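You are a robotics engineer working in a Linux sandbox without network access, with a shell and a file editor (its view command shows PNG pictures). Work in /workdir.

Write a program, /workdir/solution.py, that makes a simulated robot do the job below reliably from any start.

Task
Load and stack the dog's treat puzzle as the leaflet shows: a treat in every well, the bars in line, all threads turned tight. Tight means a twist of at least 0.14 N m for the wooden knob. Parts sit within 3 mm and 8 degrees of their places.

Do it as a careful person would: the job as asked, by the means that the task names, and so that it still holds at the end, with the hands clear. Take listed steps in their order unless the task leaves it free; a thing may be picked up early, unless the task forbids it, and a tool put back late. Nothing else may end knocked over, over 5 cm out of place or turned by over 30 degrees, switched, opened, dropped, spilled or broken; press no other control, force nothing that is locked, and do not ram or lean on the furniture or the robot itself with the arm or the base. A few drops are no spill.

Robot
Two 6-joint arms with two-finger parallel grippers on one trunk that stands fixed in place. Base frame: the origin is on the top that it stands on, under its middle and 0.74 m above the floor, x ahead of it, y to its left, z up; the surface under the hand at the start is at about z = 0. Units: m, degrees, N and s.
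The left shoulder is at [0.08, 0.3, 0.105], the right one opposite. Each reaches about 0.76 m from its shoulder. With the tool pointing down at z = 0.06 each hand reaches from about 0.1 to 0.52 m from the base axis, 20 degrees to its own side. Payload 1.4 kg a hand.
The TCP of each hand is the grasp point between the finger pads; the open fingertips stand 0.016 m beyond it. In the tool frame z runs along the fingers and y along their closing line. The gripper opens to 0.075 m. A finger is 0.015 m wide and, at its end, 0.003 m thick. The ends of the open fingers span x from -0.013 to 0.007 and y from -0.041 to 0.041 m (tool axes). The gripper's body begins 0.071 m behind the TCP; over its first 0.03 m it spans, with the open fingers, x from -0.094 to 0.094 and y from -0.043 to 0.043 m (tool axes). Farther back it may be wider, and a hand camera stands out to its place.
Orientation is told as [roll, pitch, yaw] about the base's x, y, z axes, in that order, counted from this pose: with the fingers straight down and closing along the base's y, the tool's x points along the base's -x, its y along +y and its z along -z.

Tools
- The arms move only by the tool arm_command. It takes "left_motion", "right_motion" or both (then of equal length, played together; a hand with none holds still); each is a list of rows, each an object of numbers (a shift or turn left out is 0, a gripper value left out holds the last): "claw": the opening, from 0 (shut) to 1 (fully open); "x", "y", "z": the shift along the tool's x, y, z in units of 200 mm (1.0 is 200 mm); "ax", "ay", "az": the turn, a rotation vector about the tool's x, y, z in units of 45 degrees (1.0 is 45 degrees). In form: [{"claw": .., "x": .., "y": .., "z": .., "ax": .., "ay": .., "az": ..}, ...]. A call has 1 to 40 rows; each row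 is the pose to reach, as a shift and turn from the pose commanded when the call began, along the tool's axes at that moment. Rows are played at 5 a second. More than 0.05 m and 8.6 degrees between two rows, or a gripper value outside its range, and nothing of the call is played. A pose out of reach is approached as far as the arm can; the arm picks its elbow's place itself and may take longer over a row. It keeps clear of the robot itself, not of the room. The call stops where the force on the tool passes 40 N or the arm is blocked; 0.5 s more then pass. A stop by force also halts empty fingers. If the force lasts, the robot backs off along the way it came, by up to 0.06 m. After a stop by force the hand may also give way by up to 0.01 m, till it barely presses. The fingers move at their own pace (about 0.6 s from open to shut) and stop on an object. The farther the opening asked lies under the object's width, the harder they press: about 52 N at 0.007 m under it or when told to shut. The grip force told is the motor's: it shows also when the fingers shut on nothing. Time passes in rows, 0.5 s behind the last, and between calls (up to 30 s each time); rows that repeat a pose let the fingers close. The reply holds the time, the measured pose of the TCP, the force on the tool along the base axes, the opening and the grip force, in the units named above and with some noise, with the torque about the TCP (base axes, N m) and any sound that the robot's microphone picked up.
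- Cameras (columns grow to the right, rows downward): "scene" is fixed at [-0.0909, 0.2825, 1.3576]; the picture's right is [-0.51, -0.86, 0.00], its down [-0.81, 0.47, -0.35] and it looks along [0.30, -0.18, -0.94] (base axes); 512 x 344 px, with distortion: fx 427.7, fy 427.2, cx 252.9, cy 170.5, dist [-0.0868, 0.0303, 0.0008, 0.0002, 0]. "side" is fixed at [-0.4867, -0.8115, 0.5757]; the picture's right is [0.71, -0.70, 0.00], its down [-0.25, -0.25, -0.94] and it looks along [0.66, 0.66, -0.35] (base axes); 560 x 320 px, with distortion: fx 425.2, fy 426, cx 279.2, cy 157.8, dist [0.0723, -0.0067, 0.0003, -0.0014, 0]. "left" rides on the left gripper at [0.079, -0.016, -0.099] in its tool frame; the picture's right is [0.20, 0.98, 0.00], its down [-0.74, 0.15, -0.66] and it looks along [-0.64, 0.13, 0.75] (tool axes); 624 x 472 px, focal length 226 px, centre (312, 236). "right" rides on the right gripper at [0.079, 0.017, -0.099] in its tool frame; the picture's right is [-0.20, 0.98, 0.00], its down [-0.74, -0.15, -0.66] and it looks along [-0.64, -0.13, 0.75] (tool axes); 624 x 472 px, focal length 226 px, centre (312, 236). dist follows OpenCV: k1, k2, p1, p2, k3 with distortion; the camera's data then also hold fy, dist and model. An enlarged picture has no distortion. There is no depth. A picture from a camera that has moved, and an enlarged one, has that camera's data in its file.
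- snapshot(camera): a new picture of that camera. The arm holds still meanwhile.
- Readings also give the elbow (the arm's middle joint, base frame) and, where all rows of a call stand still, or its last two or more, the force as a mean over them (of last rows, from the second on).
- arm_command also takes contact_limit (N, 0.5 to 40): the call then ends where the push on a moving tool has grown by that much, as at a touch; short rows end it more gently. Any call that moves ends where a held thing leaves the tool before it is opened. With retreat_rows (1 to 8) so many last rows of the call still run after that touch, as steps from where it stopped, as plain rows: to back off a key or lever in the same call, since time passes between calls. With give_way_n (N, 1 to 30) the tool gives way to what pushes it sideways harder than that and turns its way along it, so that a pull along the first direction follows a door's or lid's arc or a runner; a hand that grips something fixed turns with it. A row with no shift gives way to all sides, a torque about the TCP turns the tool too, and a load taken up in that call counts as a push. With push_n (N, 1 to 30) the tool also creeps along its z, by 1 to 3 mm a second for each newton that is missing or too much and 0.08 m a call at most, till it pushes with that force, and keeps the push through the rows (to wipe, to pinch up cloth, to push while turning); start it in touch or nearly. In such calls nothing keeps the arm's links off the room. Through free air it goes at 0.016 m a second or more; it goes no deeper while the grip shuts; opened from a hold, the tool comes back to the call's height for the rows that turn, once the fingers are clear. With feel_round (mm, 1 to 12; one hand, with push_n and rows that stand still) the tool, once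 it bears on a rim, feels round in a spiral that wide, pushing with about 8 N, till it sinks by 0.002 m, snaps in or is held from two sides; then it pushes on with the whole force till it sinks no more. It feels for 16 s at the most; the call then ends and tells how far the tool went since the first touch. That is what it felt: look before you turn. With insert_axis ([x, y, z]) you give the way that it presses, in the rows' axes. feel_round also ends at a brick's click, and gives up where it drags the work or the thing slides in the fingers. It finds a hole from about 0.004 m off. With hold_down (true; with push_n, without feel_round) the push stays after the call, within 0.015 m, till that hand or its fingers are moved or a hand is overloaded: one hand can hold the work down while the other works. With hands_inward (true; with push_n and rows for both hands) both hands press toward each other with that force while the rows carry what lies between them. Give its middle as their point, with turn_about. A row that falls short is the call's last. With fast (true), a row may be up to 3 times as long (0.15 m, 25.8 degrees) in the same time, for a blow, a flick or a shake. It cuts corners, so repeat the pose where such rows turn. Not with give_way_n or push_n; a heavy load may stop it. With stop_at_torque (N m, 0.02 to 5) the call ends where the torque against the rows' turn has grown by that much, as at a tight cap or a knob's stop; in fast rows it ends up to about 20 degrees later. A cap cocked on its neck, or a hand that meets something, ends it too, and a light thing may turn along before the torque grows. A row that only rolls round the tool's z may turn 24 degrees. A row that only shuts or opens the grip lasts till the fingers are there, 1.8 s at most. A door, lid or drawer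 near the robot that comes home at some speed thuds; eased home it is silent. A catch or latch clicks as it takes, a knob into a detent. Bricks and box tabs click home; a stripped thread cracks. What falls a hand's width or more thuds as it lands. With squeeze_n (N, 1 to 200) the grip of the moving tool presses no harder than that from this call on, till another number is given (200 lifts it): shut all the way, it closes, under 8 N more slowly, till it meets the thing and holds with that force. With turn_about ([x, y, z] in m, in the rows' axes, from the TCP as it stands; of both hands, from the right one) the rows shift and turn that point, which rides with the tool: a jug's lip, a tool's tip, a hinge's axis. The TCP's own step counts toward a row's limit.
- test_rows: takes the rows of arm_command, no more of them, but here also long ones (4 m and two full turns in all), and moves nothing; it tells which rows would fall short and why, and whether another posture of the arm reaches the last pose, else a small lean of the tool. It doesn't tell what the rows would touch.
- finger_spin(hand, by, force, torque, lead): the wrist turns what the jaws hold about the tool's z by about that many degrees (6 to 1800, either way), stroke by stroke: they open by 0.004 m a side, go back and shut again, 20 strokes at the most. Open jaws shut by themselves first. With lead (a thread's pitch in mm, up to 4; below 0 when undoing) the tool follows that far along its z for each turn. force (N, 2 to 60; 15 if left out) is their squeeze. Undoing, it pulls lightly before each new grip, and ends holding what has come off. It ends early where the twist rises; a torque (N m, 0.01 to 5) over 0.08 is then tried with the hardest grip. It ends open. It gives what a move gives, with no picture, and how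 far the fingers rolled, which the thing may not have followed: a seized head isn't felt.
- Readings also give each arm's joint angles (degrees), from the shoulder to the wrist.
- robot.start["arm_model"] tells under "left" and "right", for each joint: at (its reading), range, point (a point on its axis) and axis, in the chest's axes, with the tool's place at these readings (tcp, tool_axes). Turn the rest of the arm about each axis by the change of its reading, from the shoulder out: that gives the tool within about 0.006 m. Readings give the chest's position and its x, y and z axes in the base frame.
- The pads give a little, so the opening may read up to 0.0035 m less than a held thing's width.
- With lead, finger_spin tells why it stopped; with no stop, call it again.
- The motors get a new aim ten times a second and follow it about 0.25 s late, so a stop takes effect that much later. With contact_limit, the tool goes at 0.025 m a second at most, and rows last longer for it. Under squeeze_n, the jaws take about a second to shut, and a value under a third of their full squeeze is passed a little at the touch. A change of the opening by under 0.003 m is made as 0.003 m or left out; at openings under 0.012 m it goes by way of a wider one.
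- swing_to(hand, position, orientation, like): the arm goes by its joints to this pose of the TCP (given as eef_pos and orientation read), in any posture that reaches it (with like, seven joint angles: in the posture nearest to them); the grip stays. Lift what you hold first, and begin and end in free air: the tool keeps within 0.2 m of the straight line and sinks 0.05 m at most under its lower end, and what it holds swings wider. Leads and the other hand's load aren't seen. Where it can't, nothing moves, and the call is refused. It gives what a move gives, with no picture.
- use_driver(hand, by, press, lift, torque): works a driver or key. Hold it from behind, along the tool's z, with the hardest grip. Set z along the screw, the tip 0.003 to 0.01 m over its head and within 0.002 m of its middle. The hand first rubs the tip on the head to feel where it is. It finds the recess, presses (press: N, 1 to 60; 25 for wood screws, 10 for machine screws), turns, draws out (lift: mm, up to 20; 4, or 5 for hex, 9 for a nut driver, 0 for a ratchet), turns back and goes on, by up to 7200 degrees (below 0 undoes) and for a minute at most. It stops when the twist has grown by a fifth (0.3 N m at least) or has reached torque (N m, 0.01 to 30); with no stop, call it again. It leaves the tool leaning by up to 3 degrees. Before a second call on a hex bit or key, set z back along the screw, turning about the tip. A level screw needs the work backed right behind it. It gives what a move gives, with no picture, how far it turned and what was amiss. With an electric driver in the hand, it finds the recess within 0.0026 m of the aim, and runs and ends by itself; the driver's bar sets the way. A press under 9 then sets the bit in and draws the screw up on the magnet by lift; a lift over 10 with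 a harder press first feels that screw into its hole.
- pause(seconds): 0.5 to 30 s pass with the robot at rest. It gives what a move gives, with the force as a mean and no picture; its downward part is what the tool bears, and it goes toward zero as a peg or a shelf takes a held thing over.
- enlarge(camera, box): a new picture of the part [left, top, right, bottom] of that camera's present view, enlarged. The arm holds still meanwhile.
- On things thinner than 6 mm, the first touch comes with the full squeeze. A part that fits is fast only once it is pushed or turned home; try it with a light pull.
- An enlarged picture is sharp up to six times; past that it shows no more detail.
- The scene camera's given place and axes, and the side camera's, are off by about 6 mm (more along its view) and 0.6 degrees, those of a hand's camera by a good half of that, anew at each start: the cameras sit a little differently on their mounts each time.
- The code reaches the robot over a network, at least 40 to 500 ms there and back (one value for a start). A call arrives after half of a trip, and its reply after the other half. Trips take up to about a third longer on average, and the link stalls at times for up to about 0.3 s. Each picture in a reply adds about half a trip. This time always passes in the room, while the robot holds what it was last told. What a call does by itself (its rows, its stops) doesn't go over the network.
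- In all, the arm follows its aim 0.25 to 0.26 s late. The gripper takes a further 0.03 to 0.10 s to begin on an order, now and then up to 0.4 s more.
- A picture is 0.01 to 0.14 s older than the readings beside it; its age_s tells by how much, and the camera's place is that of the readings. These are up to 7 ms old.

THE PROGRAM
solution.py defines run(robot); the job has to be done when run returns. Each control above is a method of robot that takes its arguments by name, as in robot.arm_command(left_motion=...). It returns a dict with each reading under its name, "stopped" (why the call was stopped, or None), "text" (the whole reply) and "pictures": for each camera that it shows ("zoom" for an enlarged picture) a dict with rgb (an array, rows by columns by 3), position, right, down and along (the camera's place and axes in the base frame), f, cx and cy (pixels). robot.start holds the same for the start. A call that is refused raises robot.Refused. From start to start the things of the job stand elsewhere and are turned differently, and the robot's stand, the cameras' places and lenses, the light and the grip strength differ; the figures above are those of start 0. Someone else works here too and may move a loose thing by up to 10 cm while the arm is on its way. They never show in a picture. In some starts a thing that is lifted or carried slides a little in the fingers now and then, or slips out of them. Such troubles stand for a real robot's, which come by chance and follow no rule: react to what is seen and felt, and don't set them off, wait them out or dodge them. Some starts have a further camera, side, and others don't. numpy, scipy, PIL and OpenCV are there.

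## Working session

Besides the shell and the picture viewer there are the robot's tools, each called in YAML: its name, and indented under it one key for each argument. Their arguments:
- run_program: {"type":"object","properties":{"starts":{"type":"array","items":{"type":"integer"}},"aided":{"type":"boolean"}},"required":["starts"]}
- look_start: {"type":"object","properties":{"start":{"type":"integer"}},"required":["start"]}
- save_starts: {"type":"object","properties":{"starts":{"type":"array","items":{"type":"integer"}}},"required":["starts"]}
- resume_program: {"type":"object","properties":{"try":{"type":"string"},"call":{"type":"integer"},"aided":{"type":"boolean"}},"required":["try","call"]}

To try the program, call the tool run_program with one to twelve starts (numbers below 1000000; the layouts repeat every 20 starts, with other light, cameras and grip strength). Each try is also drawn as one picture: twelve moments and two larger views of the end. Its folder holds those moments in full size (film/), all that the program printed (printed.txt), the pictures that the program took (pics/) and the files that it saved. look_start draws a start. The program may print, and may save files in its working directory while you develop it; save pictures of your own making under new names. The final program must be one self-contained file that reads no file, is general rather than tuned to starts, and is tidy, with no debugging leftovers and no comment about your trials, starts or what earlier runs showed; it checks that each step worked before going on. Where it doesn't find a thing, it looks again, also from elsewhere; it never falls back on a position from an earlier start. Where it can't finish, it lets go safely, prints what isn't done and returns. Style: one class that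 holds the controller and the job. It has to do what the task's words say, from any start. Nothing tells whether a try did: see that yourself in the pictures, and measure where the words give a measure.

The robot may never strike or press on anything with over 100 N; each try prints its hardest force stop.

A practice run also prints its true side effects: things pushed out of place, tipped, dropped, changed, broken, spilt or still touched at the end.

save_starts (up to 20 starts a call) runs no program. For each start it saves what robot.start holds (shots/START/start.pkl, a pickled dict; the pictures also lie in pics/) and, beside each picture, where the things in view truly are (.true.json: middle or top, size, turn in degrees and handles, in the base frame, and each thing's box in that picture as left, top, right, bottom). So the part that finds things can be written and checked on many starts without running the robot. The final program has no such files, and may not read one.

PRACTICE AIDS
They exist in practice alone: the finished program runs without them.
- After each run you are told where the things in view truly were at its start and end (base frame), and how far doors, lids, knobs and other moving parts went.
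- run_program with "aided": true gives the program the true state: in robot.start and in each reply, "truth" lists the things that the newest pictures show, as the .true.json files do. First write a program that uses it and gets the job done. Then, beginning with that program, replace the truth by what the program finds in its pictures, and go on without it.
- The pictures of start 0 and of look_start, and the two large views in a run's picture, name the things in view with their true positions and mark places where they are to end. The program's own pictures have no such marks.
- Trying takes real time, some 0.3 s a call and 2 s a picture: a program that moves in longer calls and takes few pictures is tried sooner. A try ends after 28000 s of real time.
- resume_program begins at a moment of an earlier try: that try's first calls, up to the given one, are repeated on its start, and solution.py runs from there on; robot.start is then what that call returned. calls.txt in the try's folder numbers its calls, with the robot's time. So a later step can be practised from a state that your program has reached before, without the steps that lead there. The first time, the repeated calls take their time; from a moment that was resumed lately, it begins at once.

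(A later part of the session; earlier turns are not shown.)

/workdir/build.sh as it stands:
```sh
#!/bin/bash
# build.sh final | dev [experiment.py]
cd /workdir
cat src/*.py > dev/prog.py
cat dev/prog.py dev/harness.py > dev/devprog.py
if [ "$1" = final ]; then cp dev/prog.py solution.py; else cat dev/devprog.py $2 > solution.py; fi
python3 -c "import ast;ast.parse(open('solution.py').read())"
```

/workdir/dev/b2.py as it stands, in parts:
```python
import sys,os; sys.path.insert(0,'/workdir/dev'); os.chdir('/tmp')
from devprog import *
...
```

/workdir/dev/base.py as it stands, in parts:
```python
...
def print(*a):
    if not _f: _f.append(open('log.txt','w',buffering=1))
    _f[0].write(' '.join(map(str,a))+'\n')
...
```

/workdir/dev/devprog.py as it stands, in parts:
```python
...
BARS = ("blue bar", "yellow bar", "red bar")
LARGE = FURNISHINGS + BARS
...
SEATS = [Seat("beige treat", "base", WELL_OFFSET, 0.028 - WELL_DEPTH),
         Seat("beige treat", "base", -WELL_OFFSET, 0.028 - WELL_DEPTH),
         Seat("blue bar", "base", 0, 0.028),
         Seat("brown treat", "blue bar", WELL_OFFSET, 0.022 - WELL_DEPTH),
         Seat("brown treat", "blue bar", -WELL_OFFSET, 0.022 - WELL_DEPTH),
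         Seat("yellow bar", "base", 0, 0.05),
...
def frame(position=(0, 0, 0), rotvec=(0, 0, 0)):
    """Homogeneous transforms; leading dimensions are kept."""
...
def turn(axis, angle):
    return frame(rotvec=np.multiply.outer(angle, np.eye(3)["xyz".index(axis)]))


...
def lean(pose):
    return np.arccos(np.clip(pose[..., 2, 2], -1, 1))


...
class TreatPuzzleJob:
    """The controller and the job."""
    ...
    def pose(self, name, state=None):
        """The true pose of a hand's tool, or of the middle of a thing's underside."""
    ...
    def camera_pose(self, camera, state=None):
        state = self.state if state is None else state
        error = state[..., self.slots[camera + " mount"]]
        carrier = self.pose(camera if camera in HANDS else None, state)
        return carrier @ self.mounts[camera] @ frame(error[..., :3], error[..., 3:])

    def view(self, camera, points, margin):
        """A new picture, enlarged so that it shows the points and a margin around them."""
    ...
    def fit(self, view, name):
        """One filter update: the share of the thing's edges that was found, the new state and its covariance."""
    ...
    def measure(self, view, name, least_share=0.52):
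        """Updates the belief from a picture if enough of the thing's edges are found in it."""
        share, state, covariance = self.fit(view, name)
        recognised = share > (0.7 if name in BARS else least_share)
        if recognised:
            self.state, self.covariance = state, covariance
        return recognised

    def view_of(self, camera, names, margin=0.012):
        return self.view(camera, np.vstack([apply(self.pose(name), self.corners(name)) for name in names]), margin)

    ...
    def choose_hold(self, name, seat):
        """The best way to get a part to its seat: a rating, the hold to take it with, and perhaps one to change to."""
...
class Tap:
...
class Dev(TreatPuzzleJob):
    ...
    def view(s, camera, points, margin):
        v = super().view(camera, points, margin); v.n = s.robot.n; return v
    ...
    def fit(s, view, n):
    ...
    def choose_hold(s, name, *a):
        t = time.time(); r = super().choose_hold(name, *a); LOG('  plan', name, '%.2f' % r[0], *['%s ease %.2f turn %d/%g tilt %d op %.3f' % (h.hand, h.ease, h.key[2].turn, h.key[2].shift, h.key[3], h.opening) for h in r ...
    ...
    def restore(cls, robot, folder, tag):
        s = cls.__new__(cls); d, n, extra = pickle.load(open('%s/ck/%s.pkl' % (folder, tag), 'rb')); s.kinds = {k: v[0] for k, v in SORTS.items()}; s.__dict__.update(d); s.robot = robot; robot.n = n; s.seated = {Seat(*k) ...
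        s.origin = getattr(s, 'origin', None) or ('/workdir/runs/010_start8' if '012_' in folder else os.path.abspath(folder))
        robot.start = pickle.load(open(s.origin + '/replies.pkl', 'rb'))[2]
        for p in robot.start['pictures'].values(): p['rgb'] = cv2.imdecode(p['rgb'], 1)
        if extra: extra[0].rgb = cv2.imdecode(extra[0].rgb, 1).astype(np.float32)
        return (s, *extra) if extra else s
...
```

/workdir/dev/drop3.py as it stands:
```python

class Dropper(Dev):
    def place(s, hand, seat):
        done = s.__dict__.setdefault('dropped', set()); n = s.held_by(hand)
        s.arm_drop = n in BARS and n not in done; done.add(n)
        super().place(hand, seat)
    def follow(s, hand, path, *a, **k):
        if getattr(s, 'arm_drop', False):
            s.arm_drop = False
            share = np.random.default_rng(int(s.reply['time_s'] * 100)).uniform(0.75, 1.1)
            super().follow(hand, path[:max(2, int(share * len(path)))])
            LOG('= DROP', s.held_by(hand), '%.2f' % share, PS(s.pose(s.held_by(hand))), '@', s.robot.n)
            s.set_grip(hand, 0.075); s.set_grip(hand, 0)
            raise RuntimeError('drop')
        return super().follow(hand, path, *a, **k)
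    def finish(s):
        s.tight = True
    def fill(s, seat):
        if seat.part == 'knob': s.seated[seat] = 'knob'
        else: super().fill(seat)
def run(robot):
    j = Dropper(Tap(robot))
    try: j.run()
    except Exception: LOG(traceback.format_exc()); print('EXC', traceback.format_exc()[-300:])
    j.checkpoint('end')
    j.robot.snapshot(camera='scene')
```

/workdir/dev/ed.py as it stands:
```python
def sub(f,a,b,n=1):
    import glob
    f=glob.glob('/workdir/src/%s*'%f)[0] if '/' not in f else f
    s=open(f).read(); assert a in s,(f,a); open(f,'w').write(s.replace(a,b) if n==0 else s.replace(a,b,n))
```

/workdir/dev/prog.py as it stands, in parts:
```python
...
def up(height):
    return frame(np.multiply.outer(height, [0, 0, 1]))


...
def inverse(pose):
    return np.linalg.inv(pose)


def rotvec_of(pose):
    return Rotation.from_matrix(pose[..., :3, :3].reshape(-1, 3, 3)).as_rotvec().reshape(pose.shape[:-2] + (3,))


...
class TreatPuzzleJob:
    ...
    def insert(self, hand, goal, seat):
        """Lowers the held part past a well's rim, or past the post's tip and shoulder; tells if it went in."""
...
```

run_program:
  starts: [303,316,305,312,307,319]
  aided: true

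```text
start 303: the program ran to its end; ended at 788 s after 390 calls; force stops 0; side effects: none; picture: runs/042_start303/film.png
truly, at the start (base frame, m): treat puzzle base middle [0.313, 0.054, 0.049], turned 167.0 degrees; beige dog treat middle [0.411, -0.101, 0.011], turned 75.0 degrees; beige dog treat middle [0.344, -0.214, 0.011], turned -138.0 degrees; blue treat bar middle [0.38, 0.38, 0.015], turned -90.0 degrees; brown dog treat middle [0.296, -0.125, 0.011], turned -86.0 degrees; brown dog treat middle [0.289, -0.293, 0.007], turned 172.0 degrees; yellow treat bar middle [0.465, 0.38, 0.015], turned -90.0 degrees; green dog treat middle [0.348, -0.129, 0.011], turned -95.0 degrees; green dog treat middle [0.444, -0.26, 0.011], turned -176.0 degrees; red cover bar middle [0.295, 0.38, 0.011], turned -90.0 degrees; wooden knob middle [0.452, -0.175, 0.02], turned 90.0 degrees; puzzle parts tray middle [0.38, 0.38, 0.007], turned -90.0 degrees; dog treat tray middle [0.37, -0.175, 0.007], turned -90.0 degrees; leaflet middle [0.636, 0.026, 0.133], turned -91.0 degrees
truly, at the end (base frame, m): treat puzzle base middle [0.313, 0.054, 0.049], turned 167.0 degrees; beige dog treat middle [0.38, 0.038, 0.018], turned -12.0 degrees; beige dog treat middle [0.247, 0.068, 0.018], turned 168.0 degrees; blue treat bar middle [0.313, 0.053, 0.039], turned 167.0 degrees; brown dog treat middle [0.38, 0.039, 0.04], turned 167.0 degrees; brown dog treat middle [0.248, 0.067, 0.04], turned 168.0 degrees; yellow treat bar middle [0.333, 0.147, 0.028], turned 169.0 degrees; green dog treat middle [0.348, -0.129, 0.011], turned -95.0 degrees; green dog treat middle [0.444, -0.26, 0.011], turned -176.0 degrees; red cover bar middle [0.295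, 0.38, 0.011], turned -90.0 degrees; wooden knob middle [0.452, -0.175, 0.02], turned 90.0 degrees; puzzle parts tray middle [0.38, 0.38, 0.007], turned -90.0 degrees
Setback: the beige treat 2 isn't where it should be
Setback: drop
Setback: drop
Setback: the yellow bar can't be found
Setback: the yellow bar can't be found
Setback: the yellow bar can't be found
Setback: the yellow bar can't be found
Setback: the yellow bar can't be found
Not done: placing a yellow bar, placing a green treat, placing a green treat, placing a red bar, placing a knob, tightening the knob.

start 316: the program ran to its end; ended at 377 s after 152 calls; force stops 0; side effects: none; picture: runs/042_start316/film.png
truly, at the start (base frame, m): treat puzzle base middle [0.27, 0.055, 0.049], turned 21.0 degrees; beige dog treat middle [0.291, -0.211, 0.011], turned 164.0 degrees; beige dog treat middle [0.276, -0.299, 0.011], turned -93.0 degrees; blue treat bar middle [0.28, 0.33, 0.015], turned -90.0 degrees; brown dog treat middle [0.193, -0.158, 0.011], turned 87.0 degrees; brown dog treat middle [0.271, -0.107, 0.007], turned 122.0 degrees; yellow treat bar middle [0.365, 0.33, 0.015], turned -90.0 degrees; green dog treat middle [0.248, -0.179, 0.011], turned -95.0 degrees; green dog treat middle [0.335, -0.347, 0.007], turned -68.0 degrees; red cover bar middle [0.195, 0.33, 0.011], turned -90.0 degrees; wooden knob middle [0.352, -0.225, 0.02], turned 90.0 degrees; puzzle parts tray middle [0.28, 0.33, 0.007], turned -90.0 degrees; dog treat tray middle [0.27, -0.225, 0.007], turned -90.0 degrees; leaflet middle [0.533, 0.043, 0.133], turned -90.0 degrees
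truly, at the end (base frame, m): treat puzzle base middle [0.27, 0.055, 0.049], turned 21.0 degrees; beige dog treat middle [0.334, 0.079, 0.018], turned -159.0 degrees; beige dog treat middle [0.207, 0.031, 0.018], turned -159.0 degrees; blue treat bar middle [0.266, 0.143, 0.024], turned -159.0 degrees; brown dog treat middle [0.193, -0.158, 0.011], turned 88.0 degrees; brown dog treat middle [0.271, -0.107, 0.007], turned 122.0 degrees; yellow treat bar middle [0.365, 0.33, 0.015], turned -90.0 degrees; green dog treat middle [0.248, -0.179, 0.011], turned -95.0 degrees; green dog treat middle [0.335, -0.347, 0.007], turned -68.0 degrees; red cover bar middle [0.195, 0.33, 0.011], turned -90.0 degrees; wooden knob middle [0.352, -0.225, 0.02], turned 90.0 degrees; puzzle parts tray middle [0.28, 0.33, 0.007], turned -90.0 degrees; dog treat tray middle [0.27, -0.225, 0.007], turned -90.0 degrees
Setback: drop
Setback: the blue bar isn't where it should be
Setback: the blue bar isn't where it should be
Setback: the right arm didn't finish its move (out of reach)
Setback: the fingers don't get down around the blue bar
Setback: the fingers don't get down around the blue bar
Not done: placing a blue bar, placing a brown treat, placing a brown treat, placing a yellow bar, placing a green treat, placing a green treat, placing a red bar, placing a knob, tightening the knob.

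start 305: the program ran to its end; ended at 775 s after 350 calls; force stops 0; side effects: none; picture: runs/042_start305/film.png
truly, at the start (base frame, m): treat puzzle base middle [0.324, 0.09, 0.049], turned -24.0 degrees; beige dog treat middle [0.382, -0.107, 0.011], turned 12.0 degrees; beige dog treat middle [0.236, -0.233, 0.011], turned 155.0 degrees; blue treat bar middle [0.33, 0.38, 0.015], turned -90.0 degrees; brown dog treat middle [0.327, -0.242, 0.011], turned -159.0 degrees; brown dog treat middle [0.302, -0.167, 0.011], turned 81.0 degrees; yellow treat bar middle [0.415, 0.38, 0.015], turned -90.0 degrees; green dog treat middle [0.319, -0.076, 0.011], turned -164.0 degrees; green dog treat middle [0.259, -0.145, 0.011], turned -7.0 degrees; red cover bar middle [0.245, 0.38, 0.011], turned -90.0 degrees; wooden knob middle [0.398, -0.166, 0.02], turned 85.0 degrees; puzzle parts tray middle [0.33, 0.38, 0.007], turned -90.0 degrees; dog treat tray middle [0.316, -0.159, 0.007], turned -95.0 degrees; leaflet middle [0.58, 0.09, 0.133], turned -90.0 degrees
truly, at the end (base frame, m): treat puzzle base middle [0.324, 0.09, 0.049], turned -24.0 degrees; beige dog treat middle [0.262, 0.118, 0.018], turned -24.0 degrees; beige dog treat middle [0.387, 0.063, 0.018], turned 156.0 degrees; blue treat bar middle [0.325, 0.09, 0.039], turned 156.0 degrees; brown dog treat middle [0.263, 0.117, 0.04], turned 155.0 degrees; brown dog treat middle [0.388, 0.063, 0.04], turned 156.0 degrees; yellow treat bar middle [0.358, 0.173, 0.028], turned 154.0 degrees; green dog treat middle [0.319, -0.076, 0.011], turned -164.0 degrees; green dog treat middle [0.259, -0.145, 0.011], turned -7.0 degrees; red cover bar middle [0.245, 0.38, 0.011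], turned -90.0 degrees; wooden knob middle [0.398, -0.166, 0.02], turned 85.0 degrees; puzzle parts tray middle [0.33, 0.38, 0.007], turned -90.0 degrees
Setback: drop
Setback: drop
Setback: the yellow bar can't be found
Setback: the yellow bar can't be found
Setback: the yellow bar can't be found
Setback: the yellow bar can't be found
Setback: the yellow bar can't be found
Not done: placing a yellow bar, placing a green treat, placing a green treat, placing a red bar, placing a knob, tightening the knob.

start 312: the program ran to its end; ended at 255 s after 125 calls; force stops 0; side effects: none; picture: runs/042_start312/film.png
truly, at the start (base frame, m): treat puzzle base middle [0.299, -0.03, 0.049], turned 29.0 degrees; beige dog treat middle [0.406, -0.252, 0.011], turned -71.0 degrees; beige dog treat middle [0.305, -0.373, 0.011], turned -4.0 degrees; blue treat bar middle [0.38, 0.23, 0.015], turned -90.0 degrees; brown dog treat middle [0.318, -0.321, 0.011], turned 31.0 degrees; brown dog treat middle [0.297, -0.264, 0.011], turned -168.0 degrees; yellow treat bar middle [0.465, 0.23, 0.015], turned -90.0 degrees; green dog treat middle [0.337, -0.441, 0.007], turned 33.0 degrees; green dog treat middle [0.391, -0.38, 0.011], turned -178.0 degrees; red cover bar middle [0.295, 0.23, 0.011], turned -90.0 degrees; wooden knob middle [0.464, -0.3, 0.02], turned 96.0 degrees; dog treat tray middle [0.382, -0.309, 0.007], turned -84.0 degrees; puzzle parts tray middle [0.38, 0.23, 0.007], turned -90.0 degrees; leaflet middle [0.639, -0.051, 0.133], turned -91.0 degrees
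truly, at the end (base frame, m): treat puzzle base middle [0.299, -0.03, 0.049], turned 29.0 degrees; beige dog treat middle [0.238, -0.062, 0.018], turned 29.0 degrees; beige dog treat middle [0.359, 0.003, 0.018], turned 29.0 degrees; blue treat bar middle [0.281, 0.051, 0.027], turned 24.0 degrees; brown dog treat middle [0.318, -0.321, 0.011], turned 31.0 degrees; brown dog treat middle [0.297, -0.264, 0.011], turned -168.0 degrees; yellow treat bar middle [0.465, 0.23, 0.015], turned -90.0 degrees; green dog treat middle [0.337, -0.441, 0.007], turned 33.0 degrees; green dog treat middle [0.391, -0.38, 0.011], turned -178.0 degrees; red cover bar middle [0.295, 0.23, 0.011], turned -90.0 degrees; wooden knob middle [0.464, -0.3, 0.02], turned 96.0 degrees; dog treat tray middle [0.382, -0.309, 0.007], turned -84.0 degrees; puzzle parts tray middle [0.38, 0.23, 0.007], turned -90.0 degrees
Setback: the left arm didn't finish its move (stopped in row 6 (left hand): the held thing left the tool; the commanded pose is now the measured one)
Setback: drop
Setback: no hold suits the blue bar
Setback: no hold suits the blue bar
Setback: no hold suits the blue bar
Setback: no hold suits the blue bar
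Not done: placing a blue bar, placing a brown treat, placing a brown treat, placing a yellow bar, placing a green treat, placing a green treat, placing a red bar, placing a knob, tightening the knob.

start 307: the program ran to its end; ended at 291 s after 158 calls; force stops 0; side effects: dp bar blue is still touched; dp bar blue does not stay where it was left; picture: runs/042_start307/film.png
truly, at the start (base frame, m): treat puzzle base middle [0.317, 0.083, 0.049], turned 58.0 degrees; beige dog treat middle [0.356, -0.179, 0.011], turned 95.0 degrees; beige dog treat middle [0.255, -0.256, 0.011], turned 53.0 degrees; blue treat bar middle [0.33, 0.38, 0.015], turned -90.0 degrees; brown dog treat middle [0.238, -0.159, 0.011], turned -105.0 degrees; brown dog treat middle [0.277, -0.17, 0.011], turned 88.0 degrees; yellow treat bar middle [0.415, 0.38, 0.015], turned -90.0 degrees; green dog treat middle [0.314, -0.12, 0.011], turned 81.0 degrees; green dog treat middle [0.364, -0.266, 0.011], turned -30.0 degrees; red cover bar middle [0.245, 0.38, 0.011], turned -90.0 degrees; wooden knob middle [0.399, -0.191, 0.02], turned 88.0 degrees; puzzle parts tray middle [0.33, 0.38, 0.007], turned -90.0 degrees; dog treat tray middle [0.317, -0.188, 0.007], turned -92.0 degrees; leaflet middle [0.582, 0.068, 0.133], turned -90.0 degrees
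truly, at the end (base frame, m): treat puzzle base middle [0.364, 0.047, 0.049], turned 47.0 degrees; beige dog treat middle [0.319, -0.002, 0.018], turned 47.0 degrees; beige dog treat middle [0.412, 0.096, 0.018], turned 47.0 degrees; blue treat bar middle [0.364, 0.047, 0.073], turned 46.0 degrees; brown dog treat middle [0.238, -0.159, 0.011], turned -105.0 degrees; brown dog treat middle [0.277, -0.17, 0.011], turned 88.0 degrees; yellow treat bar middle [0.415, 0.38, 0.015], turned -90.0 degrees; green dog treat middle [0.314, -0.12, 0.011], turned 81.0 degrees; green dog treat middle [0.364, -0.266, 0.011], turned -30.0 degrees; red cover bar middle [0.245, 0.38, 0.011], turned -90.0 degrees; wooden knob middle [0.399, -0.191, 0.02], turned 88.0 degrees; leaflet middle [0.582, 0.068, 0.133], turned -90.0 degrees; dog treat tray middle [0.317, -0.188, 0.007], turned -92.0 degrees; puzzle parts tray middle [0.33, 0.38, 0.007], turned -90.0 degrees
Setback: the left hand's camera doesn't see what the scene camera saw
Setback: the left arm didn't finish its move (stopped in row 7 (left hand): the held thing left the tool; the commanded pose is now the measured one)
Setback: drop
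Setback: row 1 steps farther than a row can; nothing moved
Setback: row 1 steps farther than a row can; nothing moved
Setback: row 1 steps farther than a row can; nothing moved
Setback: row 1 steps farther than a row can; nothing moved
Not done: placing a blue bar, placing a brown treat, placing a brown treat, placing a yellow bar, placing a green treat, placing a green treat, placing a red bar, placing a knob, tightening the knob.

start 319: the program ran to its end; ended at 593 s after 269 calls; force stops 0; side effects: none; picture: runs/042_start319/film.png
truly, at the start (base frame, m): treat puzzle base middle [0.318, -0.024, 0.049], turned 7.0 degrees; beige dog treat middle [0.374, -0.395, 0.007], turned -77.0 degrees; beige dog treat middle [0.275, -0.298, 0.011], turned 3.0 degrees; blue treat bar middle [0.38, 0.28, 0.015], turned -90.0 degrees; brown dog treat middle [0.333, -0.235, 0.011], turned -119.0 degrees; brown dog treat middle [0.35, -0.289, 0.011], turned -82.0 degrees; yellow treat bar middle [0.465, 0.28, 0.015], turned -90.0 degrees; green dog treat middle [0.442, -0.2, 0.011], turned 69.0 degrees; green dog treat middle [0.289, -0.156, 0.007], turned -18.0 degrees; red cover bar middle [0.295, 0.28, 0.011], turned -90.0 degrees; wooden knob middle [0.452, -0.275, 0.02], turned 90.0 degrees; puzzle parts tray middle [0.38, 0.28, 0.007], turned -90.0 degrees; dog treat tray middle [0.37, -0.275, 0.007], turned -90.0 degrees; leaflet middle [0.63, -0.01, 0.133], turned -90.0 degrees
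truly, at the end (base frame, m): treat puzzle base middle [0.318, -0.024, 0.049], turned 7.0 degrees; beige dog treat middle [0.386, -0.016, 0.018], turned 7.0 degrees; beige dog treat middle [0.252, -0.032, 0.018], turned 7.0 degrees; blue treat bar middle [0.318, -0.024, 0.039], turned 7.0 degrees; brown dog treat middle [0.252, -0.032, 0.04], turned -172.0 degrees; brown dog treat middle [0.386, -0.016, 0.04], turned 7.0 degrees; yellow treat bar middle [0.319, -0.024, 0.061], turned 7.0 degrees; green dog treat middle [0.252, -0.032, 0.062], turned 7.0 degrees; green dog treat middle [0.387, -0.015, 0.062], turned 7.0 degrees; red cover bar middle [0.309, 0.055, 0.021], turned 7.0 degrees; wooden knob middle [0.452, -0.275, 0.02], turned 90.0 degrees; puzzle parts tray middle [0.38, 0.28, 0.007], turned -90.0 degrees; dog treat tray middle [0.37, -0.275, 0.007], turned -90.0 degrees
Setback: drop
Setback: drop
Setback: drop
Setback: no hold suits the red bar
Setback: no hold suits the red bar
Setback: no hold suits the red bar
Setback: no hold suits the red bar
Setback: no hold suits the red bar
Not done: placing a red bar, placing a knob, tightening the knob.
```

```bash
cd /workdir && f=runs/042_start307/log.txt; n=$(grep -n "TROUBLE row" $f | head -1 | cut -d: -f1); sed -n "$((n-13)),$((n+5))p" $f | grep -v "checkpoint" | sed 's/  */ /g; s/\[ /[/g' | cut -c1-175
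```

```text
 mv 141 l 1 [392.9 4.5 51.5] err [-0.4 0.5 -0. ] [0.1 0. 0.1] F [1.8, -2.0, 1.0] op 0.0716
 grip 142 l 0 -> 0.0557 52.1
 mv 143 l 5 [392.1 5.9 76.3] err [-0.7 0.6 -2.8] [0.3 0.2 0. ] F [-2.9, 3.8, -2.4] op 0.0557
> place left @ 143 t 273.7
 mv 144 l 14 [285.4 110.2 128.9] err [-1.5 -0.6 -4.3] [0.1 0.7 0.1] F [2.7, -3.0, 0.6] op 0.0557
 see 145 l blue bar 115 q=0.99 [287.5 114. 104.1] [1.1 -132.9] moved [-1. -0.7 -0.4] vs truth [-0.3 3. 3.1] yaw 0.1 tilt 1
 see 146 l base 184 q=0.87 [363.2 47.4 -0.3] [0. 47.] moved [2.6 1.7 2.8] vs truth [-0.8 0.4 0.2] yaw -0.0 tilt 0
 mv 147 l 11 [359.8 43.5 125.7] err [-1.9 -0.9 -2.8] [0.3 0.6 0. ] F [-2.7, 3.5, -2.1] op 0.0557
 mv 148 l 1 [359.3 43.1 123.5] err [-0.5 -0.8 -0.4] [-0.3 0.2 0.1] F [-0.9, 1.9, -1.9] op 0.0557
 mv 149 l 5 T [359.4 43.1 111.8] err [-0.3 0. -2.5] [0.5 0.2 -0.3] F [2.6, -4.6, 0.3] op 0.0557
 mv 150 l 5 T [359.4 43.1 98.8] err [-0.5 0.5 0.8] [0.4 0.1 -0.2] F [1.8, -2.4, -0.2] op 0.0557
 mv 151 l 16 T [359.4 43.1 45.8] err [0.3 2.3 40.3] [0.3 -3.1 -0.8] F [-1.8, -3.0, 19.3] op 0.0557
= sink blue bar False 1 calls [2.8 38.1] @ 151
= TROUBLE row 1 steps farther than a row can; nothing moved @ 152 ['fill', 'fill', 'bring', 'place', 'place', 'move', 'straight', 'follow', 'follow', 'follow', 'call', 'call',
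> let_go @ 152 t 289.7
> put_down left @ 152 t 289.7
= TROUBLE row 1 steps farther than a row can; nothing moved @ 153 ['put_down', 'travel', 'follow', 'follow', 'follow', 'call', 'call', '_answer']
```

```bash
cd /workdir && python3 - <<'E'
import sys; sys.path.insert(0,'dev')
from ed import sub
sub('20','''        for first in range(0, len(path), 39):
            part = path[first:first + 39]''','''        for first in range(0, len(path), 36):
            part = path[first:first + 36]''')
sub('20','''            steps = inverse(arm.command) @ poses
            rows = [dict(zip(("x", "y", "z", "ax", "ay", "az"), row))
                    for row in np.c_[steps[:, :3, 3] / 0.2, rotvec_of(steps) / np.radians(45)].tolist()]
''','''            rows = self.rows(inverse(arm.command) @ poses)
''')
sub('20','''    def follow(self, hand, path''','''    @staticmethod
    def rows(steps):
        """Rows for poses counted from the last command, which may lie far beyond something that held the arm up."""
        numbers = np.c_[steps[:, :3, 3] / 0.2, rotvec_of(steps) / np.radians(45)]
        extra = int(np.max(np.linalg.norm(numbers[0].reshape(2, 3), axis=1) / [0.24, 0.18]))
        numbers = np.vstack([np.linspace(0, numbers[0], extra + 2)[1:-1], numbers])
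        return [dict(zip(("x", "y", "z", "ax", "ay", "az"), row)) for row in numbers.tolist()]

    def follow(self, hand, path''')
E
./build.sh dev dev/drop3.py
show(){ f=runs/042_start$1/log.txt; n=$(grep -n "DROP" $f | tail -1 | cut -d: -f1); sed -n "$n,\$p" $f | grep -E "(enter|see|plan).* $2 bar|TROUBLE" | sed 's/  */ /g; s/\[ /[/g; s/moved \[[^]]*\]//; s/ @.*//; s/ [0-9.]*s$//' | uniq | cut -c1-130 | head -$3; echo; }; show 312 blue 6; show 319 red 6; show 316 blue 26; show 307 blue 12
```

```text
= TROUBLE drop
 enter blue bar bar scene 1.23 [280. 56. 0.] [0. -156.]vs truth [-1. 5. -16.] yaw -0.0 tilt 32
 see 91 s blue bar 226 q=0.67 [278.1 57.6 5.4] [3.5 -156. ]  vs truth [-2.7 5.9 -10.7] yaw 0.0 tilt 32
 plan blue bar -2.04 right ease -1.75 turn 0/-0.06 tilt 30 op 0.071 right ease 0.99 turn 0/0 tilt 10 op 0.061
 see 93 l blue bar 198 q=0.62 [285.3 48.1 11. ] [27.8 -153. ]  vs truth [1.2 1.1 -6.3] yaw 3.0 tilt 32
 plan blue bar -2.04 right ease -1.75 turn 0/-0.06 tilt 30 op 0.071 right ease 0.99 turn 0/0 tilt 10 op 0.061

= TROUBLE drop
 enter red bar cover scene 1.20 [310. 56. 0.] [0. -174.]vs truth [1. 1. -14.] yaw -1.0 tilt 32
 see 233 s red bar 119 q=0.59 [310.7 54.3 -0.2] [4.7 -173. ]  vs truth [1.2 -0.5 -14.2] yaw 0.0 tilt 32
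 plan red bar -4.95 left ease -4.52 turn 0/0.035 tilt 0 op 0.071 right ease 0.99 turn 0/0 tilt 10 op 0.061
 see 235 l red bar 142 q=0.60 [306.2 53. 10.6] [15.5 -173.2]  vs truth [-3.1 -0.1 -3.6] yaw -0.2 tilt 32
 plan red bar -4.95 left ease -4.52 turn 0/0.035 tilt 0 op 0.071 right ease 0.99 turn 0/0 tilt 10 op 0.061

= TROUBLE drop
 enter blue bar bar scene 1.18 [264. 148. 0.] [0. 20.]vs truth [-2. 5. -13.] yaw -1.0 tilt 30
 see 81 s blue bar 220 q=0.44 [268.6 141.8 2.7] [12.3 20.7]  vs truth [1.3 0.8 -10.6] yaw -0.3 tilt 30
 plan blue bar -1.01 right ease -0.77 turn 0/0 tilt 20 op 0.071 right ease 0.99 turn 0/0 tilt 10 op 0.061
 see 83 l blue bar 206 q=0.68 [263.8 141.4 11.6] [16.8 20.4]  vs truth [-3.2 1.4 -1.9] yaw -0.6 tilt 30
 plan blue bar -1.01 right ease -0.77 turn 0/0 tilt 20 op 0.071 right ease 0.99 turn 0/0 tilt 10 op 0.061
 see 87 r blue bar 199 q=0.43 [267.6 141.1 8.9] [16.3 20.9]  vs truth [0.5 1. -4.5] yaw -0.1 tilt 30
 see 89 r blue bar 217 q=0.35 [268.4 139.5 2.6] [38.3 20.1]  vs truth [-0.2 2.8 -12.7] yaw -0.9 tilt 30
= TROUBLE the blue bar isn't where it should be
 enter blue bar bar scene 1.16 [266. 148. 0.] [0. 20.]vs truth [0. 5. -13.] yaw -1.0 tilt 30
 see 97 s blue bar 219 q=0.48 [268.4 141.1 4.1] [15.3 20.8]  vs truth [1. 0.7 -9.2] yaw -0.2 tilt 30
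 plan blue bar -1.32 left ease -1.07 turn 0/0 tilt 10 op 0.071 right ease 0.99 turn 0/0 tilt 10 op 0.061
 see 99 l blue bar 205 q=0.66 [263.9 141.9 12.2] [16.9 20.7]  vs truth [-3.2 2. -1.3] yaw -0.3 tilt 30
 plan blue bar -1.32 left ease -1.07 turn 0/0 tilt 10 op 0.071 right ease 0.99 turn 0/0 tilt 10 op 0.061
 see 101 l blue bar 198 q=0.43 [272.7 141.7 2.5] [27.4 21.3]  vs truth [4.2 3.1 -11.7] yaw 0.3 tilt 30
 see 103 l blue bar 204 q=0.62 [263.8 141.3 13. ] [17.3 20.8]  vs truth [-3.4 1.4 -0.5] yaw -0.2 tilt 30
= TROUBLE the blue bar isn't where it should be
 enter blue bar bar scene 1.16 [266. 148. 0.] [0. 20.]vs truth [0. 5. -13.] yaw -1.0 tilt 30
 see 111 s blue bar 219 q=0.45 [269.4 142.1 0.6] [13.9 20.7]  vs truth [2. 1.4 -12.7] yaw -0.3 tilt 30
 plan blue bar -1.38 right ease -1.13 turn 0/-0.035 tilt 10 op 0.071 right ease 0.99 turn 0/0 tilt 10 op 0.061
 see 113 l blue bar 206 q=0.67 [263.9 141.2 12. ] [17. 20.5]  vs truth [-3.1 1.2 -1.5] yaw -0.5 tilt 30
 plan blue bar -1.38 right ease -1.13 turn 0/-0.035 tilt 10 op 0.071 right ease 0.99 turn 0/0 tilt 10 op 0.061
= TROUBLE the right arm didn't finish its move (out of reach)
 see 120 s blue bar 220 q=0.38 [268.5 142.3 2. ] [12.2 20.7]  vs truth [1.1 1.2 -11.3] yaw -0.3 tilt 30
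 enter blue bar bar scene 1.15 [266. 148. 0.] [0. 20.]vs truth [0. 5. -13.] yaw -1.0 tilt 30
 see 124 s blue bar 219 q=0.40 [268.7 142. 2.2] [13.4 20.7]  vs truth [1.2 1.1 -11.1] yaw -0.3 tilt 30

= TROUBLE drop
 enter blue bar bar scene 1.20 [392.5 12.7 28. ] [0. -132.]vs truth [-2.5 2.7 -0. ] yaw -1.0 tilt 0
 see 134 s blue bar 249 q=0.89 [393.3 11.3 30. ] [0.9 -131.6]  vs truth [-1.7 1.4 2. ] yaw -0.6 tilt 0
 plan blue bar 0.28 left ease 0.42 turn 0/0 tilt -12 op 0.071
 see 137 l blue bar 197 q=0.99 [394.4 12.8 31.5] [0.5 -131.3]  vs truth [-0.7 2.8 3.5] yaw -0.3 tilt 0
 see 145 l blue bar 115 q=0.99 [287.5 114. 104.1] [1.1 -132.9]  vs truth [-0.3 3. 3.1] yaw 0.1 tilt 1
= TROUBLE row 1 steps farther than a row can; nothing moved
```

```bash
cd /workdir && python3 - <<'E'
import sys; sys.path.insert(0,'dev')
from ed import sub
sub('40','''    def postures(self, name):''','''    def find_lean(self, view, name):
        """A bar that went astray may lean on something: rolls it over a long edge to where it fits a picture best."""
        if name not in BARS or name not in self.last_seen:
            return
        thing, form = self.things[name], self.form(name)
        top = thing.anchor @ up(form.height)
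        ray = (self.camera_pose(view.camera) - top)[:3, 3]
        fits = []
        for roll in np.radians(np.arange(-48, 49, 16)):
            rise = form.solids[0][3] * abs(np.sin(roll)) + form.height * (np.cos(roll) - 1)
            thing.anchor = frame(ray * rise / ray[2]) @ top @ turn("x", roll) @ up(-form.height)
            fits.append((self.fit(view, name)[0] - 0.1 * abs(roll), thing.anchor))
        thing.anchor = max(fits, key=lambda fit: fit[0])[1]

    def postures(self, name):''')
sub('40','''                    self.measure(self.view_of(view.camera, [name]) if name in LARGE else view, name)
''','''                    closer = self.view_of(view.camera, [name]) if name in LARGE else view
                    self.find_lean(closer, name)
                    self.measure(closer, name)
''')
sub('40','''                if any(self.measure(view, mark''','''                self.find_lean(view, name)
                if any(self.measure(view, mark''')
E
./build.sh dev dev/drop3.py; cat > dev/b3.py <<'E'
import sys,os,re,glob; sys.path.insert(0,'/workdir/dev'); os.chdir('/tmp')
from devprog import *
import devprog; devprog.LOG=lambda *a:0
Dev.fit=TreatPuzzleJob.fit
from multiprocessing import Pool
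cases=[]
for f in sorted(glob.glob('/workdir/runs/0[34][8902]_*/log.txt')):
    if f.split('/')[-2][:3] not in ('038','039','040','042'): continue
    L=open(f).read().split('\n'); seen=set(); tr=False
    for a,b in zip(L,L[1:]):
        tr|='TROUBLE drop' in a
        m=re.match(r'\s*see (\d+) s (\w+ bar) \d+ q=(\S+) \[(.*?)\].*vs truth \[(.*?)\].*tilt (\d+)',b)
        if tr and 'enter' in a and m and (m[2],m[6]) not in seen:
            seen.add((m[2],m[6])); cases.append((os.path.dirname(f),int(m[1]),float(m[3]),int(m[6])))
def one(c):
    j,v,n=Dev.restore(SimpleNamespace(truth=None),c[0],'f%03d'%c[1])
    j.find_lean(v,n); q,st,cov=j.fit(v,n); j.state=st
    r=j.choose_hold(n,[s for s in SEATS if s.part==n][0])
    return '%s %s q %.2f>%.2f tilt %d/%.0f z%.0f hold %.2f'%(c[0][-12:].replace('_start','_'),n[0],c[2],q,c[3],np.degrees(lean(j.pose(n))),j.pose(n)[2,3]*1e3,r[1].ease), abs(c[3]-np.degrees(lean(j.pose(n))))>3 or c[3]>19 or r[1].ease<.3
R=Pool(4).map(one,cases); print(len(R)); print(*[r for r,k in R if k],sep='\n')
E
OMP_NUM_THREADS=1 python3 dev/b3.py
```

```text
42
/038_60 b q 0.99>1.00 tilt 20/21 z16 hold 0.95
039_107 y q 0.91>0.97 tilt 0/5 z17 hold 0.99
042_305 b q 0.97>0.96 tilt 0/1 z1 hold 0.27
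042_312 b q 0.67>0.98 tilt 32/32 z16 hold 0.45
042_316 b q 0.44>0.99 tilt 30/31 z11 hold 0.61
042_319 y q 0.89>0.89 tilt 0/0 z2 hold -0.17
042_319 r q 0.59>0.94 tilt 32/32 z10 hold -0.61
```

```bash
cd /workdir && python3 - <<'E'
import re,json
out={}
for s in (312,316,319,307):
    L=open('runs/042_start%d/log.txt'%s).read().split('\n')
    last=max(i for i,l in enumerate(L) if 'TROUBLE drop' in l) if s!=307 else min(i for i,l in enumerate(L) if 'TROUBLE row' in l)
    k=sum('checkpoint w ' in l for l in L[:last]); call=int(L[last+1].split()[-1])
    t=[l for l in open('runs/042_start%d/calls.txt'%s) if l.split()[0] in (str(call),str(call-1))]
    print(s,'w'+'b'*k,call,t); out[s]=('w'+'b'*k,float(t[-1].split()[1]))
s=open('dev/drop3.py').read().replace("s.arm_drop = n in BARS and n not in done","s.arm_drop = False").replace("if seat.part == 'knob': s.seated[seat] = 'knob'","if seat != s.only: s.seated[seat] = 'knob'")
s+='''
def run(robot):
    start, (tag, t) = min(%r.items(), key=lambda e: abs(e[1][1] - robot.start['time_s']))
    j = Dropper.restore(Tap(robot), '/workdir/runs/042_start%%d' %% start, tag)
    j.only = [seat for seat in SEATS if seat not in j.seated][0]; print('only', start, j.only.part)
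    try: j.run()
    except Exception: print('EXC', traceback.format_exc()[-400:])
    j.robot.snapshot(camera='scene')
'''%out
open('dev/r.py','w').write(s)
E
./build.sh dev dev/r.py
```

```text
312 wbb 82 ['81 170.9 s arm_command\n', '82 172.7 s arm_command\n']
316 wb 72 ['71 174.5 s arm_command\n', '72 176.7 s arm_command\n']
319 wbbb 226 ['225 488.2 s arm_command\n', '226 490.1 s arm_command\n']
307 wbbbb 152 ['151 289.7 s arm_command\n', '152 290.7 s snapshot\n']
```

```bash
cd /workdir && ls && ls runs | tail -20 && cat dev/r.py && cat build.sh && wc -l src/*.py
```

```text
A
L
build.sh
dev
mont.py
pics
runs
shots
solution.py
src
start0
view
040_start213
040_start84
041_start300
041_start303
041_start304
041_start305
041_start307
041_start308
041_start312
041_start313
041_start314
041_start316
041_start317
041_start319
042_start303
042_start305
042_start307
042_start312
042_start316
042_start319

class Dropper(Dev):
    def place(s, hand, seat):
        done = s.__dict__.setdefault('dropped', set()); n = s.held_by(hand)
        s.arm_drop = False; done.add(n)
        super().place(hand, seat)
    def follow(s, hand, path, *a, **k):
        if getattr(s, 'arm_drop', False):
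            s.arm_drop = False
            share = np.random.default_rng(int(s.reply['time_s'] * 100)).uniform(0.75, 1.1)
            super().follow(hand, path[:max(2, int(share * len(path)))])
            LOG('= DROP', s.held_by(hand), '%.2f' % share, PS(s.pose(s.held_by(hand))), '@', s.robot.n)
            s.set_grip(hand, 0.075); s.set_grip(hand, 0)
            raise RuntimeError('drop')
        return super().follow(hand, path, *a, **k)
    def finish(s):
        s.tight = True
    def fill(s, seat):
        if seat != s.only: s.seated[seat] = 'knob'
        else: super().fill(seat)
def run(robot):
    j = Dropper(Tap(robot))
    try: j.run()
    except Exception: LOG(traceback.format_exc()); print('EXC', traceback.format_exc()[-300:])
    j.checkpoint('end')
    j.robot.snapshot(camera='scene')

def run(robot):
    start, (tag, t) = min({312: ('wbb', 172.7), 316: ('wb', 176.7), 319: ('wbbb', 490.1), 307: ('wbbbb', 290.7)}.items(), key=lambda e: abs(e[1][1] - robot.start['time_s']))
    j = Dropper.restore(Tap(robot), '/workdir/runs/042_start%d' % start, tag)
    j.only = [seat for seat in SEATS if seat not in j.seated][0]; print('only', start, j.only.part)
    try: j.run()
    except Exception: print('EXC', traceback.format_exc()[-400:])
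    j.robot.snapshot(camera='scene')
#!/bin/bash
# build.sh final | dev [experiment.py]
cd /workdir
cat src/*.py > dev/prog.py
cat dev/prog.py dev/harness.py > dev/devprog.py
if [ "$1" = final ]; then cp dev/prog.py solution.py; else cat dev/devprog.py $2 > solution.py; fi
python3 -c "import ast;ast.parse(open('solution.py').read())"
  267 src/00_head.py
  200 src/10_core.py
  153 src/20_motion.py
  174 src/30_vision.py
  215 src/40_survey.py
  120 src/50_plan.py
  335 src/60_actions.py
   88 src/70_job.py
    4 src/99_run.py
 1556 total
```

```bash
cd /workdir && diff -ru dev/src_041 src | head -400
```

```text
diff -ru dev/src_041/00_head.py src/00_head.py
--- dev/src_041/00_head.py	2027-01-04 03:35:37.563315477 +0000
+++ src/00_head.py	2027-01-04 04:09:50.108188261 +0000
@@ -68,9 +68,9 @@
                    Grip(90, 0, 0.0045, 0.035, TREAT_PLAYS, (20, 10, 30, 0, -12)),
                    Grip(90, 0.003, 0.0045, 0.035, TREAT_PLAYS, (20, 10, 30, 0)),
                    Grip(0, 0, 0.007, 0.0125, TREAT_PLAYS[2:], (20, 10))],
-         **{kind: [Grip(0, shift, high if shift else low, 0.056, BAR_PLAYS, (10, 0, 20, 30, -12))
-                   for shift in (0, 0.015, -0.015, 0.035, -0.035, 0.06, -0.06)]
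-            for kind, low, high in (("bar", 0.005, 0.008), ("cover", 0.004, 0.005))},
+         **{kind: [Grip(0, shift, tip, 0.056, BAR_PLAYS, (10, 0, 20, 30, -12))
+                   for tip in tips for shift in (0, 0.035, -0.035, 0.06, -0.06)]
+            for kind, tips in (("bar", (0.005, 0.012)), ("cover", (0.004, 0.008)))},
          "knob": [Grip(0, -0.003, 0.007, 0.035, ((0.01, 0.01), (0.005, 0.005)), (0, 10, 20, 30))],
          **{kind: [Grip(90, 0, tip, 0.035, TREAT_PLAYS, (35, 30, 40)),
                    Grip(-90, -0.003, tip, 0.035, TREAT_PLAYS, (-20, -15, -25))]
diff -ru dev/src_041/10_core.py src/10_core.py
--- dev/src_041/10_core.py	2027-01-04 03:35:37.563336357 +0000
+++ src/10_core.py	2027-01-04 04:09:50.106328359 +0000
@@ -181,6 +181,14 @@
     def present(self, ignored=()):
         return [name for name in self.things if name not in self.missing and name not in ignored]
 
+    def top_bar(self):
+        """The topmost bar on the post, in a list that is empty while there is none."""
+        return [name for name in BARS if name in self.seated.values()][-1:]
+
+    def landmarks(self, name):
+        """What tells a thing's place: the base is ever more hidden, so the top of its stack counts as well."""
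+        return [name] + (self.top_bar() if name == "base" else [])
+
     def distance_to(self, names, points):
         """The signed distance of points from the nearest of the things, up to 4 cm."""
         distance = np.full(points.shape[:-1], 0.04)
diff -ru dev/src_041/20_motion.py src/20_motion.py
--- dev/src_041/20_motion.py	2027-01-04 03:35:37.563356227 +0000
+++ src/20_motion.py	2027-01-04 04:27:35.827087802 +0000
@@ -13,11 +13,19 @@
             self.fade_belief(hand + " wobble", np.exp(-np.linalg.norm(joints - arm.joints) / 0.5), WOBBLE)
             arm.joints = joints
 
+    @staticmethod
+    def rows(steps):
+        """Rows for poses counted from the last command, which may lie far beyond something that held the arm up."""
+        numbers = np.c_[steps[:, :3, 3] / 0.2, rotvec_of(steps) / np.radians(45)]
+        extra = int(np.max(np.linalg.norm(numbers[0].reshape(2, 3), axis=1) / [0.24, 0.18]))
+        numbers = np.vstack([np.linspace(0, numbers[0], extra + 2)[1:-1], numbers])
+        return [dict(zip(("x", "y", "z", "ax", "ay", "az"), row)) for row in numbers.tolist()]
+
     def follow(self, hand, path, opening=None, touching=False, **options):
         """Plays a row per set of joint angles, each joint led by the lag that its friction causes."""
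         arm = self.arms[hand]
-        for first in range(0, len(path), 39):
-            part = path[first:first + 39]
+        for first in range(0, len(path), 36):
+            part = path[first:first + 36]
             lag = FRICTION_LAG + LAG_PER_METRE_OF_REACH * self.stretch(hand, self.forward(hand, part[-1]))
             commands, previous, ways = [], arm.joints, np.zeros(6)
             for joints in part:
@@ -27,9 +35,7 @@
                 commands.append(joints + ways * lag + arm.load)
             commands = np.clip(commands + commands[-1:], arm.limits[0] + 0.01, arm.limits[1] - 0.01)
             poses = self.forward(hand, commands)
-            steps = inverse(arm.command) @ poses
-            rows = [dict(zip(("x", "y", "z", "ax", "ay", "az"), row))
-                    for row in np.c_[steps[:, :3, 3] / 0.2, rotvec_of(steps) / np.radians(45)].tolist()]
+            rows = self.rows(inverse(arm.command) @ poses)
             if opening is not None:
                 rows[0]["claw"] = min(opening / FULL_OPENING, 1.0)
             swung = hand if np.ptp(np.append(part[:, 0], arm.joints[0])) > 3 * SHOULDER_PLAY else None
diff -ru dev/src_041/40_survey.py src/40_survey.py
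--- dev/src_041/40_survey.py	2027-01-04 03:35:37.563438047 +0000
+++ src/40_survey.py	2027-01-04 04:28:01.796788957 +0000
@@ -112,6 +112,20 @@
         self.observe(slopes, np.zeros(2), 0.002 * view.focal / np.linalg.norm(ray))
         return True
 
+    def find_lean(self, view, name):
+        """A bar that went astray may lean on something: rolls it over a long edge to where it fits a picture best."""
+        if name not in BARS or name not in self.last_seen:
+            return
+        thing, form = self.things[name], self.form(name)
+        top = thing.anchor @ up(form.height)
+        ray = (self.camera_pose(view.camera) - top)[:3, 3]
+        fits = []
+        for roll in np.radians(np.arange(-48, 49, 16)):
+            rise = form.solids[0][3] * abs(np.sin(roll)) + form.height * (np.cos(roll) - 1)
+            thing.anchor = frame(ray * rise / ray[2]) @ top @ turn("x", roll) @ up(-form.height)
+            fits.append((self.fit(view, name)[0] - 0.1 * abs(roll), thing.anchor))
+        thing.anchor = max(fits, key=lambda fit: fit[0])[1]
+
     def postures(self, name):
         """The kinds to look for: a small thing that went missing may have toppled."""
         kind = SORTS[name][0]
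@@ -131,7 +145,9 @@
                     doubtful.append((name, sighting))
                 elif self.enter(name, sighting):
                     self.missing.remove(name)
-                    self.measure(self.view_of(view.camera, [name]) if name in LARGE else view, name)
+                    closer = self.view_of(view.camera, [name]) if name in LARGE else view
+                    self.find_lean(closer, name)
+                    self.measure(closer, name)
         return doubtful
 
     def likelihood(self, name, sighting):
@@ -147,7 +163,8 @@
                 rivals = [rival for other, rival in doubtful
                           if other == name and np.linalg.norm((rival.pose - sighting.pose)[:3, 3]) < 0.015]
                 self.enter(name, max(rivals, key=lambda rival: self.enter(name, rival) and self.fit(view, name)[0]))
-                if self.measure(view, name, least_share=0.58):
+                self.find_lean(view, name)
+                if any(self.measure(view, mark, least_share=0.58) for mark in self.landmarks(name)):
                     self.missing.remove(name)
                 else:
                     in_vain += 1
@@ -177,7 +194,7 @@
         for name in LARGE:
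             if name not in self.missing and not self.things[name].parent:
                 self.doubt(name, [2, 2, 0], [0, 0, 1])
-                if not self.look("scene", [name]):
+                if not self.look("scene", self.landmarks(name)):
                     for other in self.present(self.seated.values()):
                         if other == name or self.distance_to([name], self.pose(other)[None, :3, 3]) < 0.003:
                             self.miss(other)
diff -ru dev/src_041/60_actions.py src/60_actions.py
--- dev/src_041/60_actions.py	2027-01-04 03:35:37.563419227 +0000
+++ src/60_actions.py	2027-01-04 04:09:50.107450920 +0000
@@ -147,8 +147,7 @@
             if not self.look(hand, [name], 0.02):
                 raise RuntimeError(f"the {name} has shifted in the fingers")
         self.doubt("base", [0.5, 0.5, 0], [0, 0, 0.3])
-        stack = [other for other in self.seated.values() if other in LARGE]
-        if not self.look(hand, ["base"] + stack[-1:]):
+        if not self.look(hand, self.landmarks("base")):
             raise RuntimeError("the puzzle isn't where it was")
 
     def touch_down(self, hand, goal, drop):
diff -ru dev/src_041/70_job.py src/70_job.py
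--- dev/src_041/70_job.py	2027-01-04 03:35:37.563388147 +0000
+++ src/70_job.py	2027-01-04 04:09:50.107974621 +0000
@@ -37,9 +37,12 @@
             hand = self.bring(name, seat)
         self.true_up(hand, name, seat)
         self.seated[seat] = name
-        for lower, bar in self.seated.items():
-            if bar == seat.support and self.misfit(bar, self.seat_pose(lower))[2] > 0.66 * ALLOWED_TURN:
-                self.true_up(hand, bar, lower)
+
+    def keep_in_line(self):
+        """Straightens the topmost bar if it has been seen to turn."""
+        for seat, name in self.seated.items():
+            if name in self.top_bar() and self.misfit(name, self.seat_pose(seat))[2] > 0.6 * ALLOWED_TURN:
+                self.true_up(self.nearer_hand(self.pose(name)), name, seat)
 
     def let_go(self):
         """Puts back what a hand still holds, and notes what has slipped out."""
@@ -51,6 +54,8 @@
                 self.believe(name, self.pose(name), [1, 1, 1], [1, 1, 1])
                 self.miss(name)
                 self.set_grip(hand, self.opening(hand) + 0.01)
+                for struck in self.top_bar():
+                    self.doubt(struck, [0.3, 0.3, 0], [0, 0, 10])
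             if self.clearance(self.pose(hand), self.hand_points(self.opening(hand))) < 0.012:
                 self.straight(hand, up(0.03) @ self.pose(hand))
 
@@ -61,6 +66,7 @@
             self.calibrate()
         for seat in SEATS:
             if seat not in self.seated:
+                self.keep_in_line()
                 self.fill(seat)
         self.finish()
 
```

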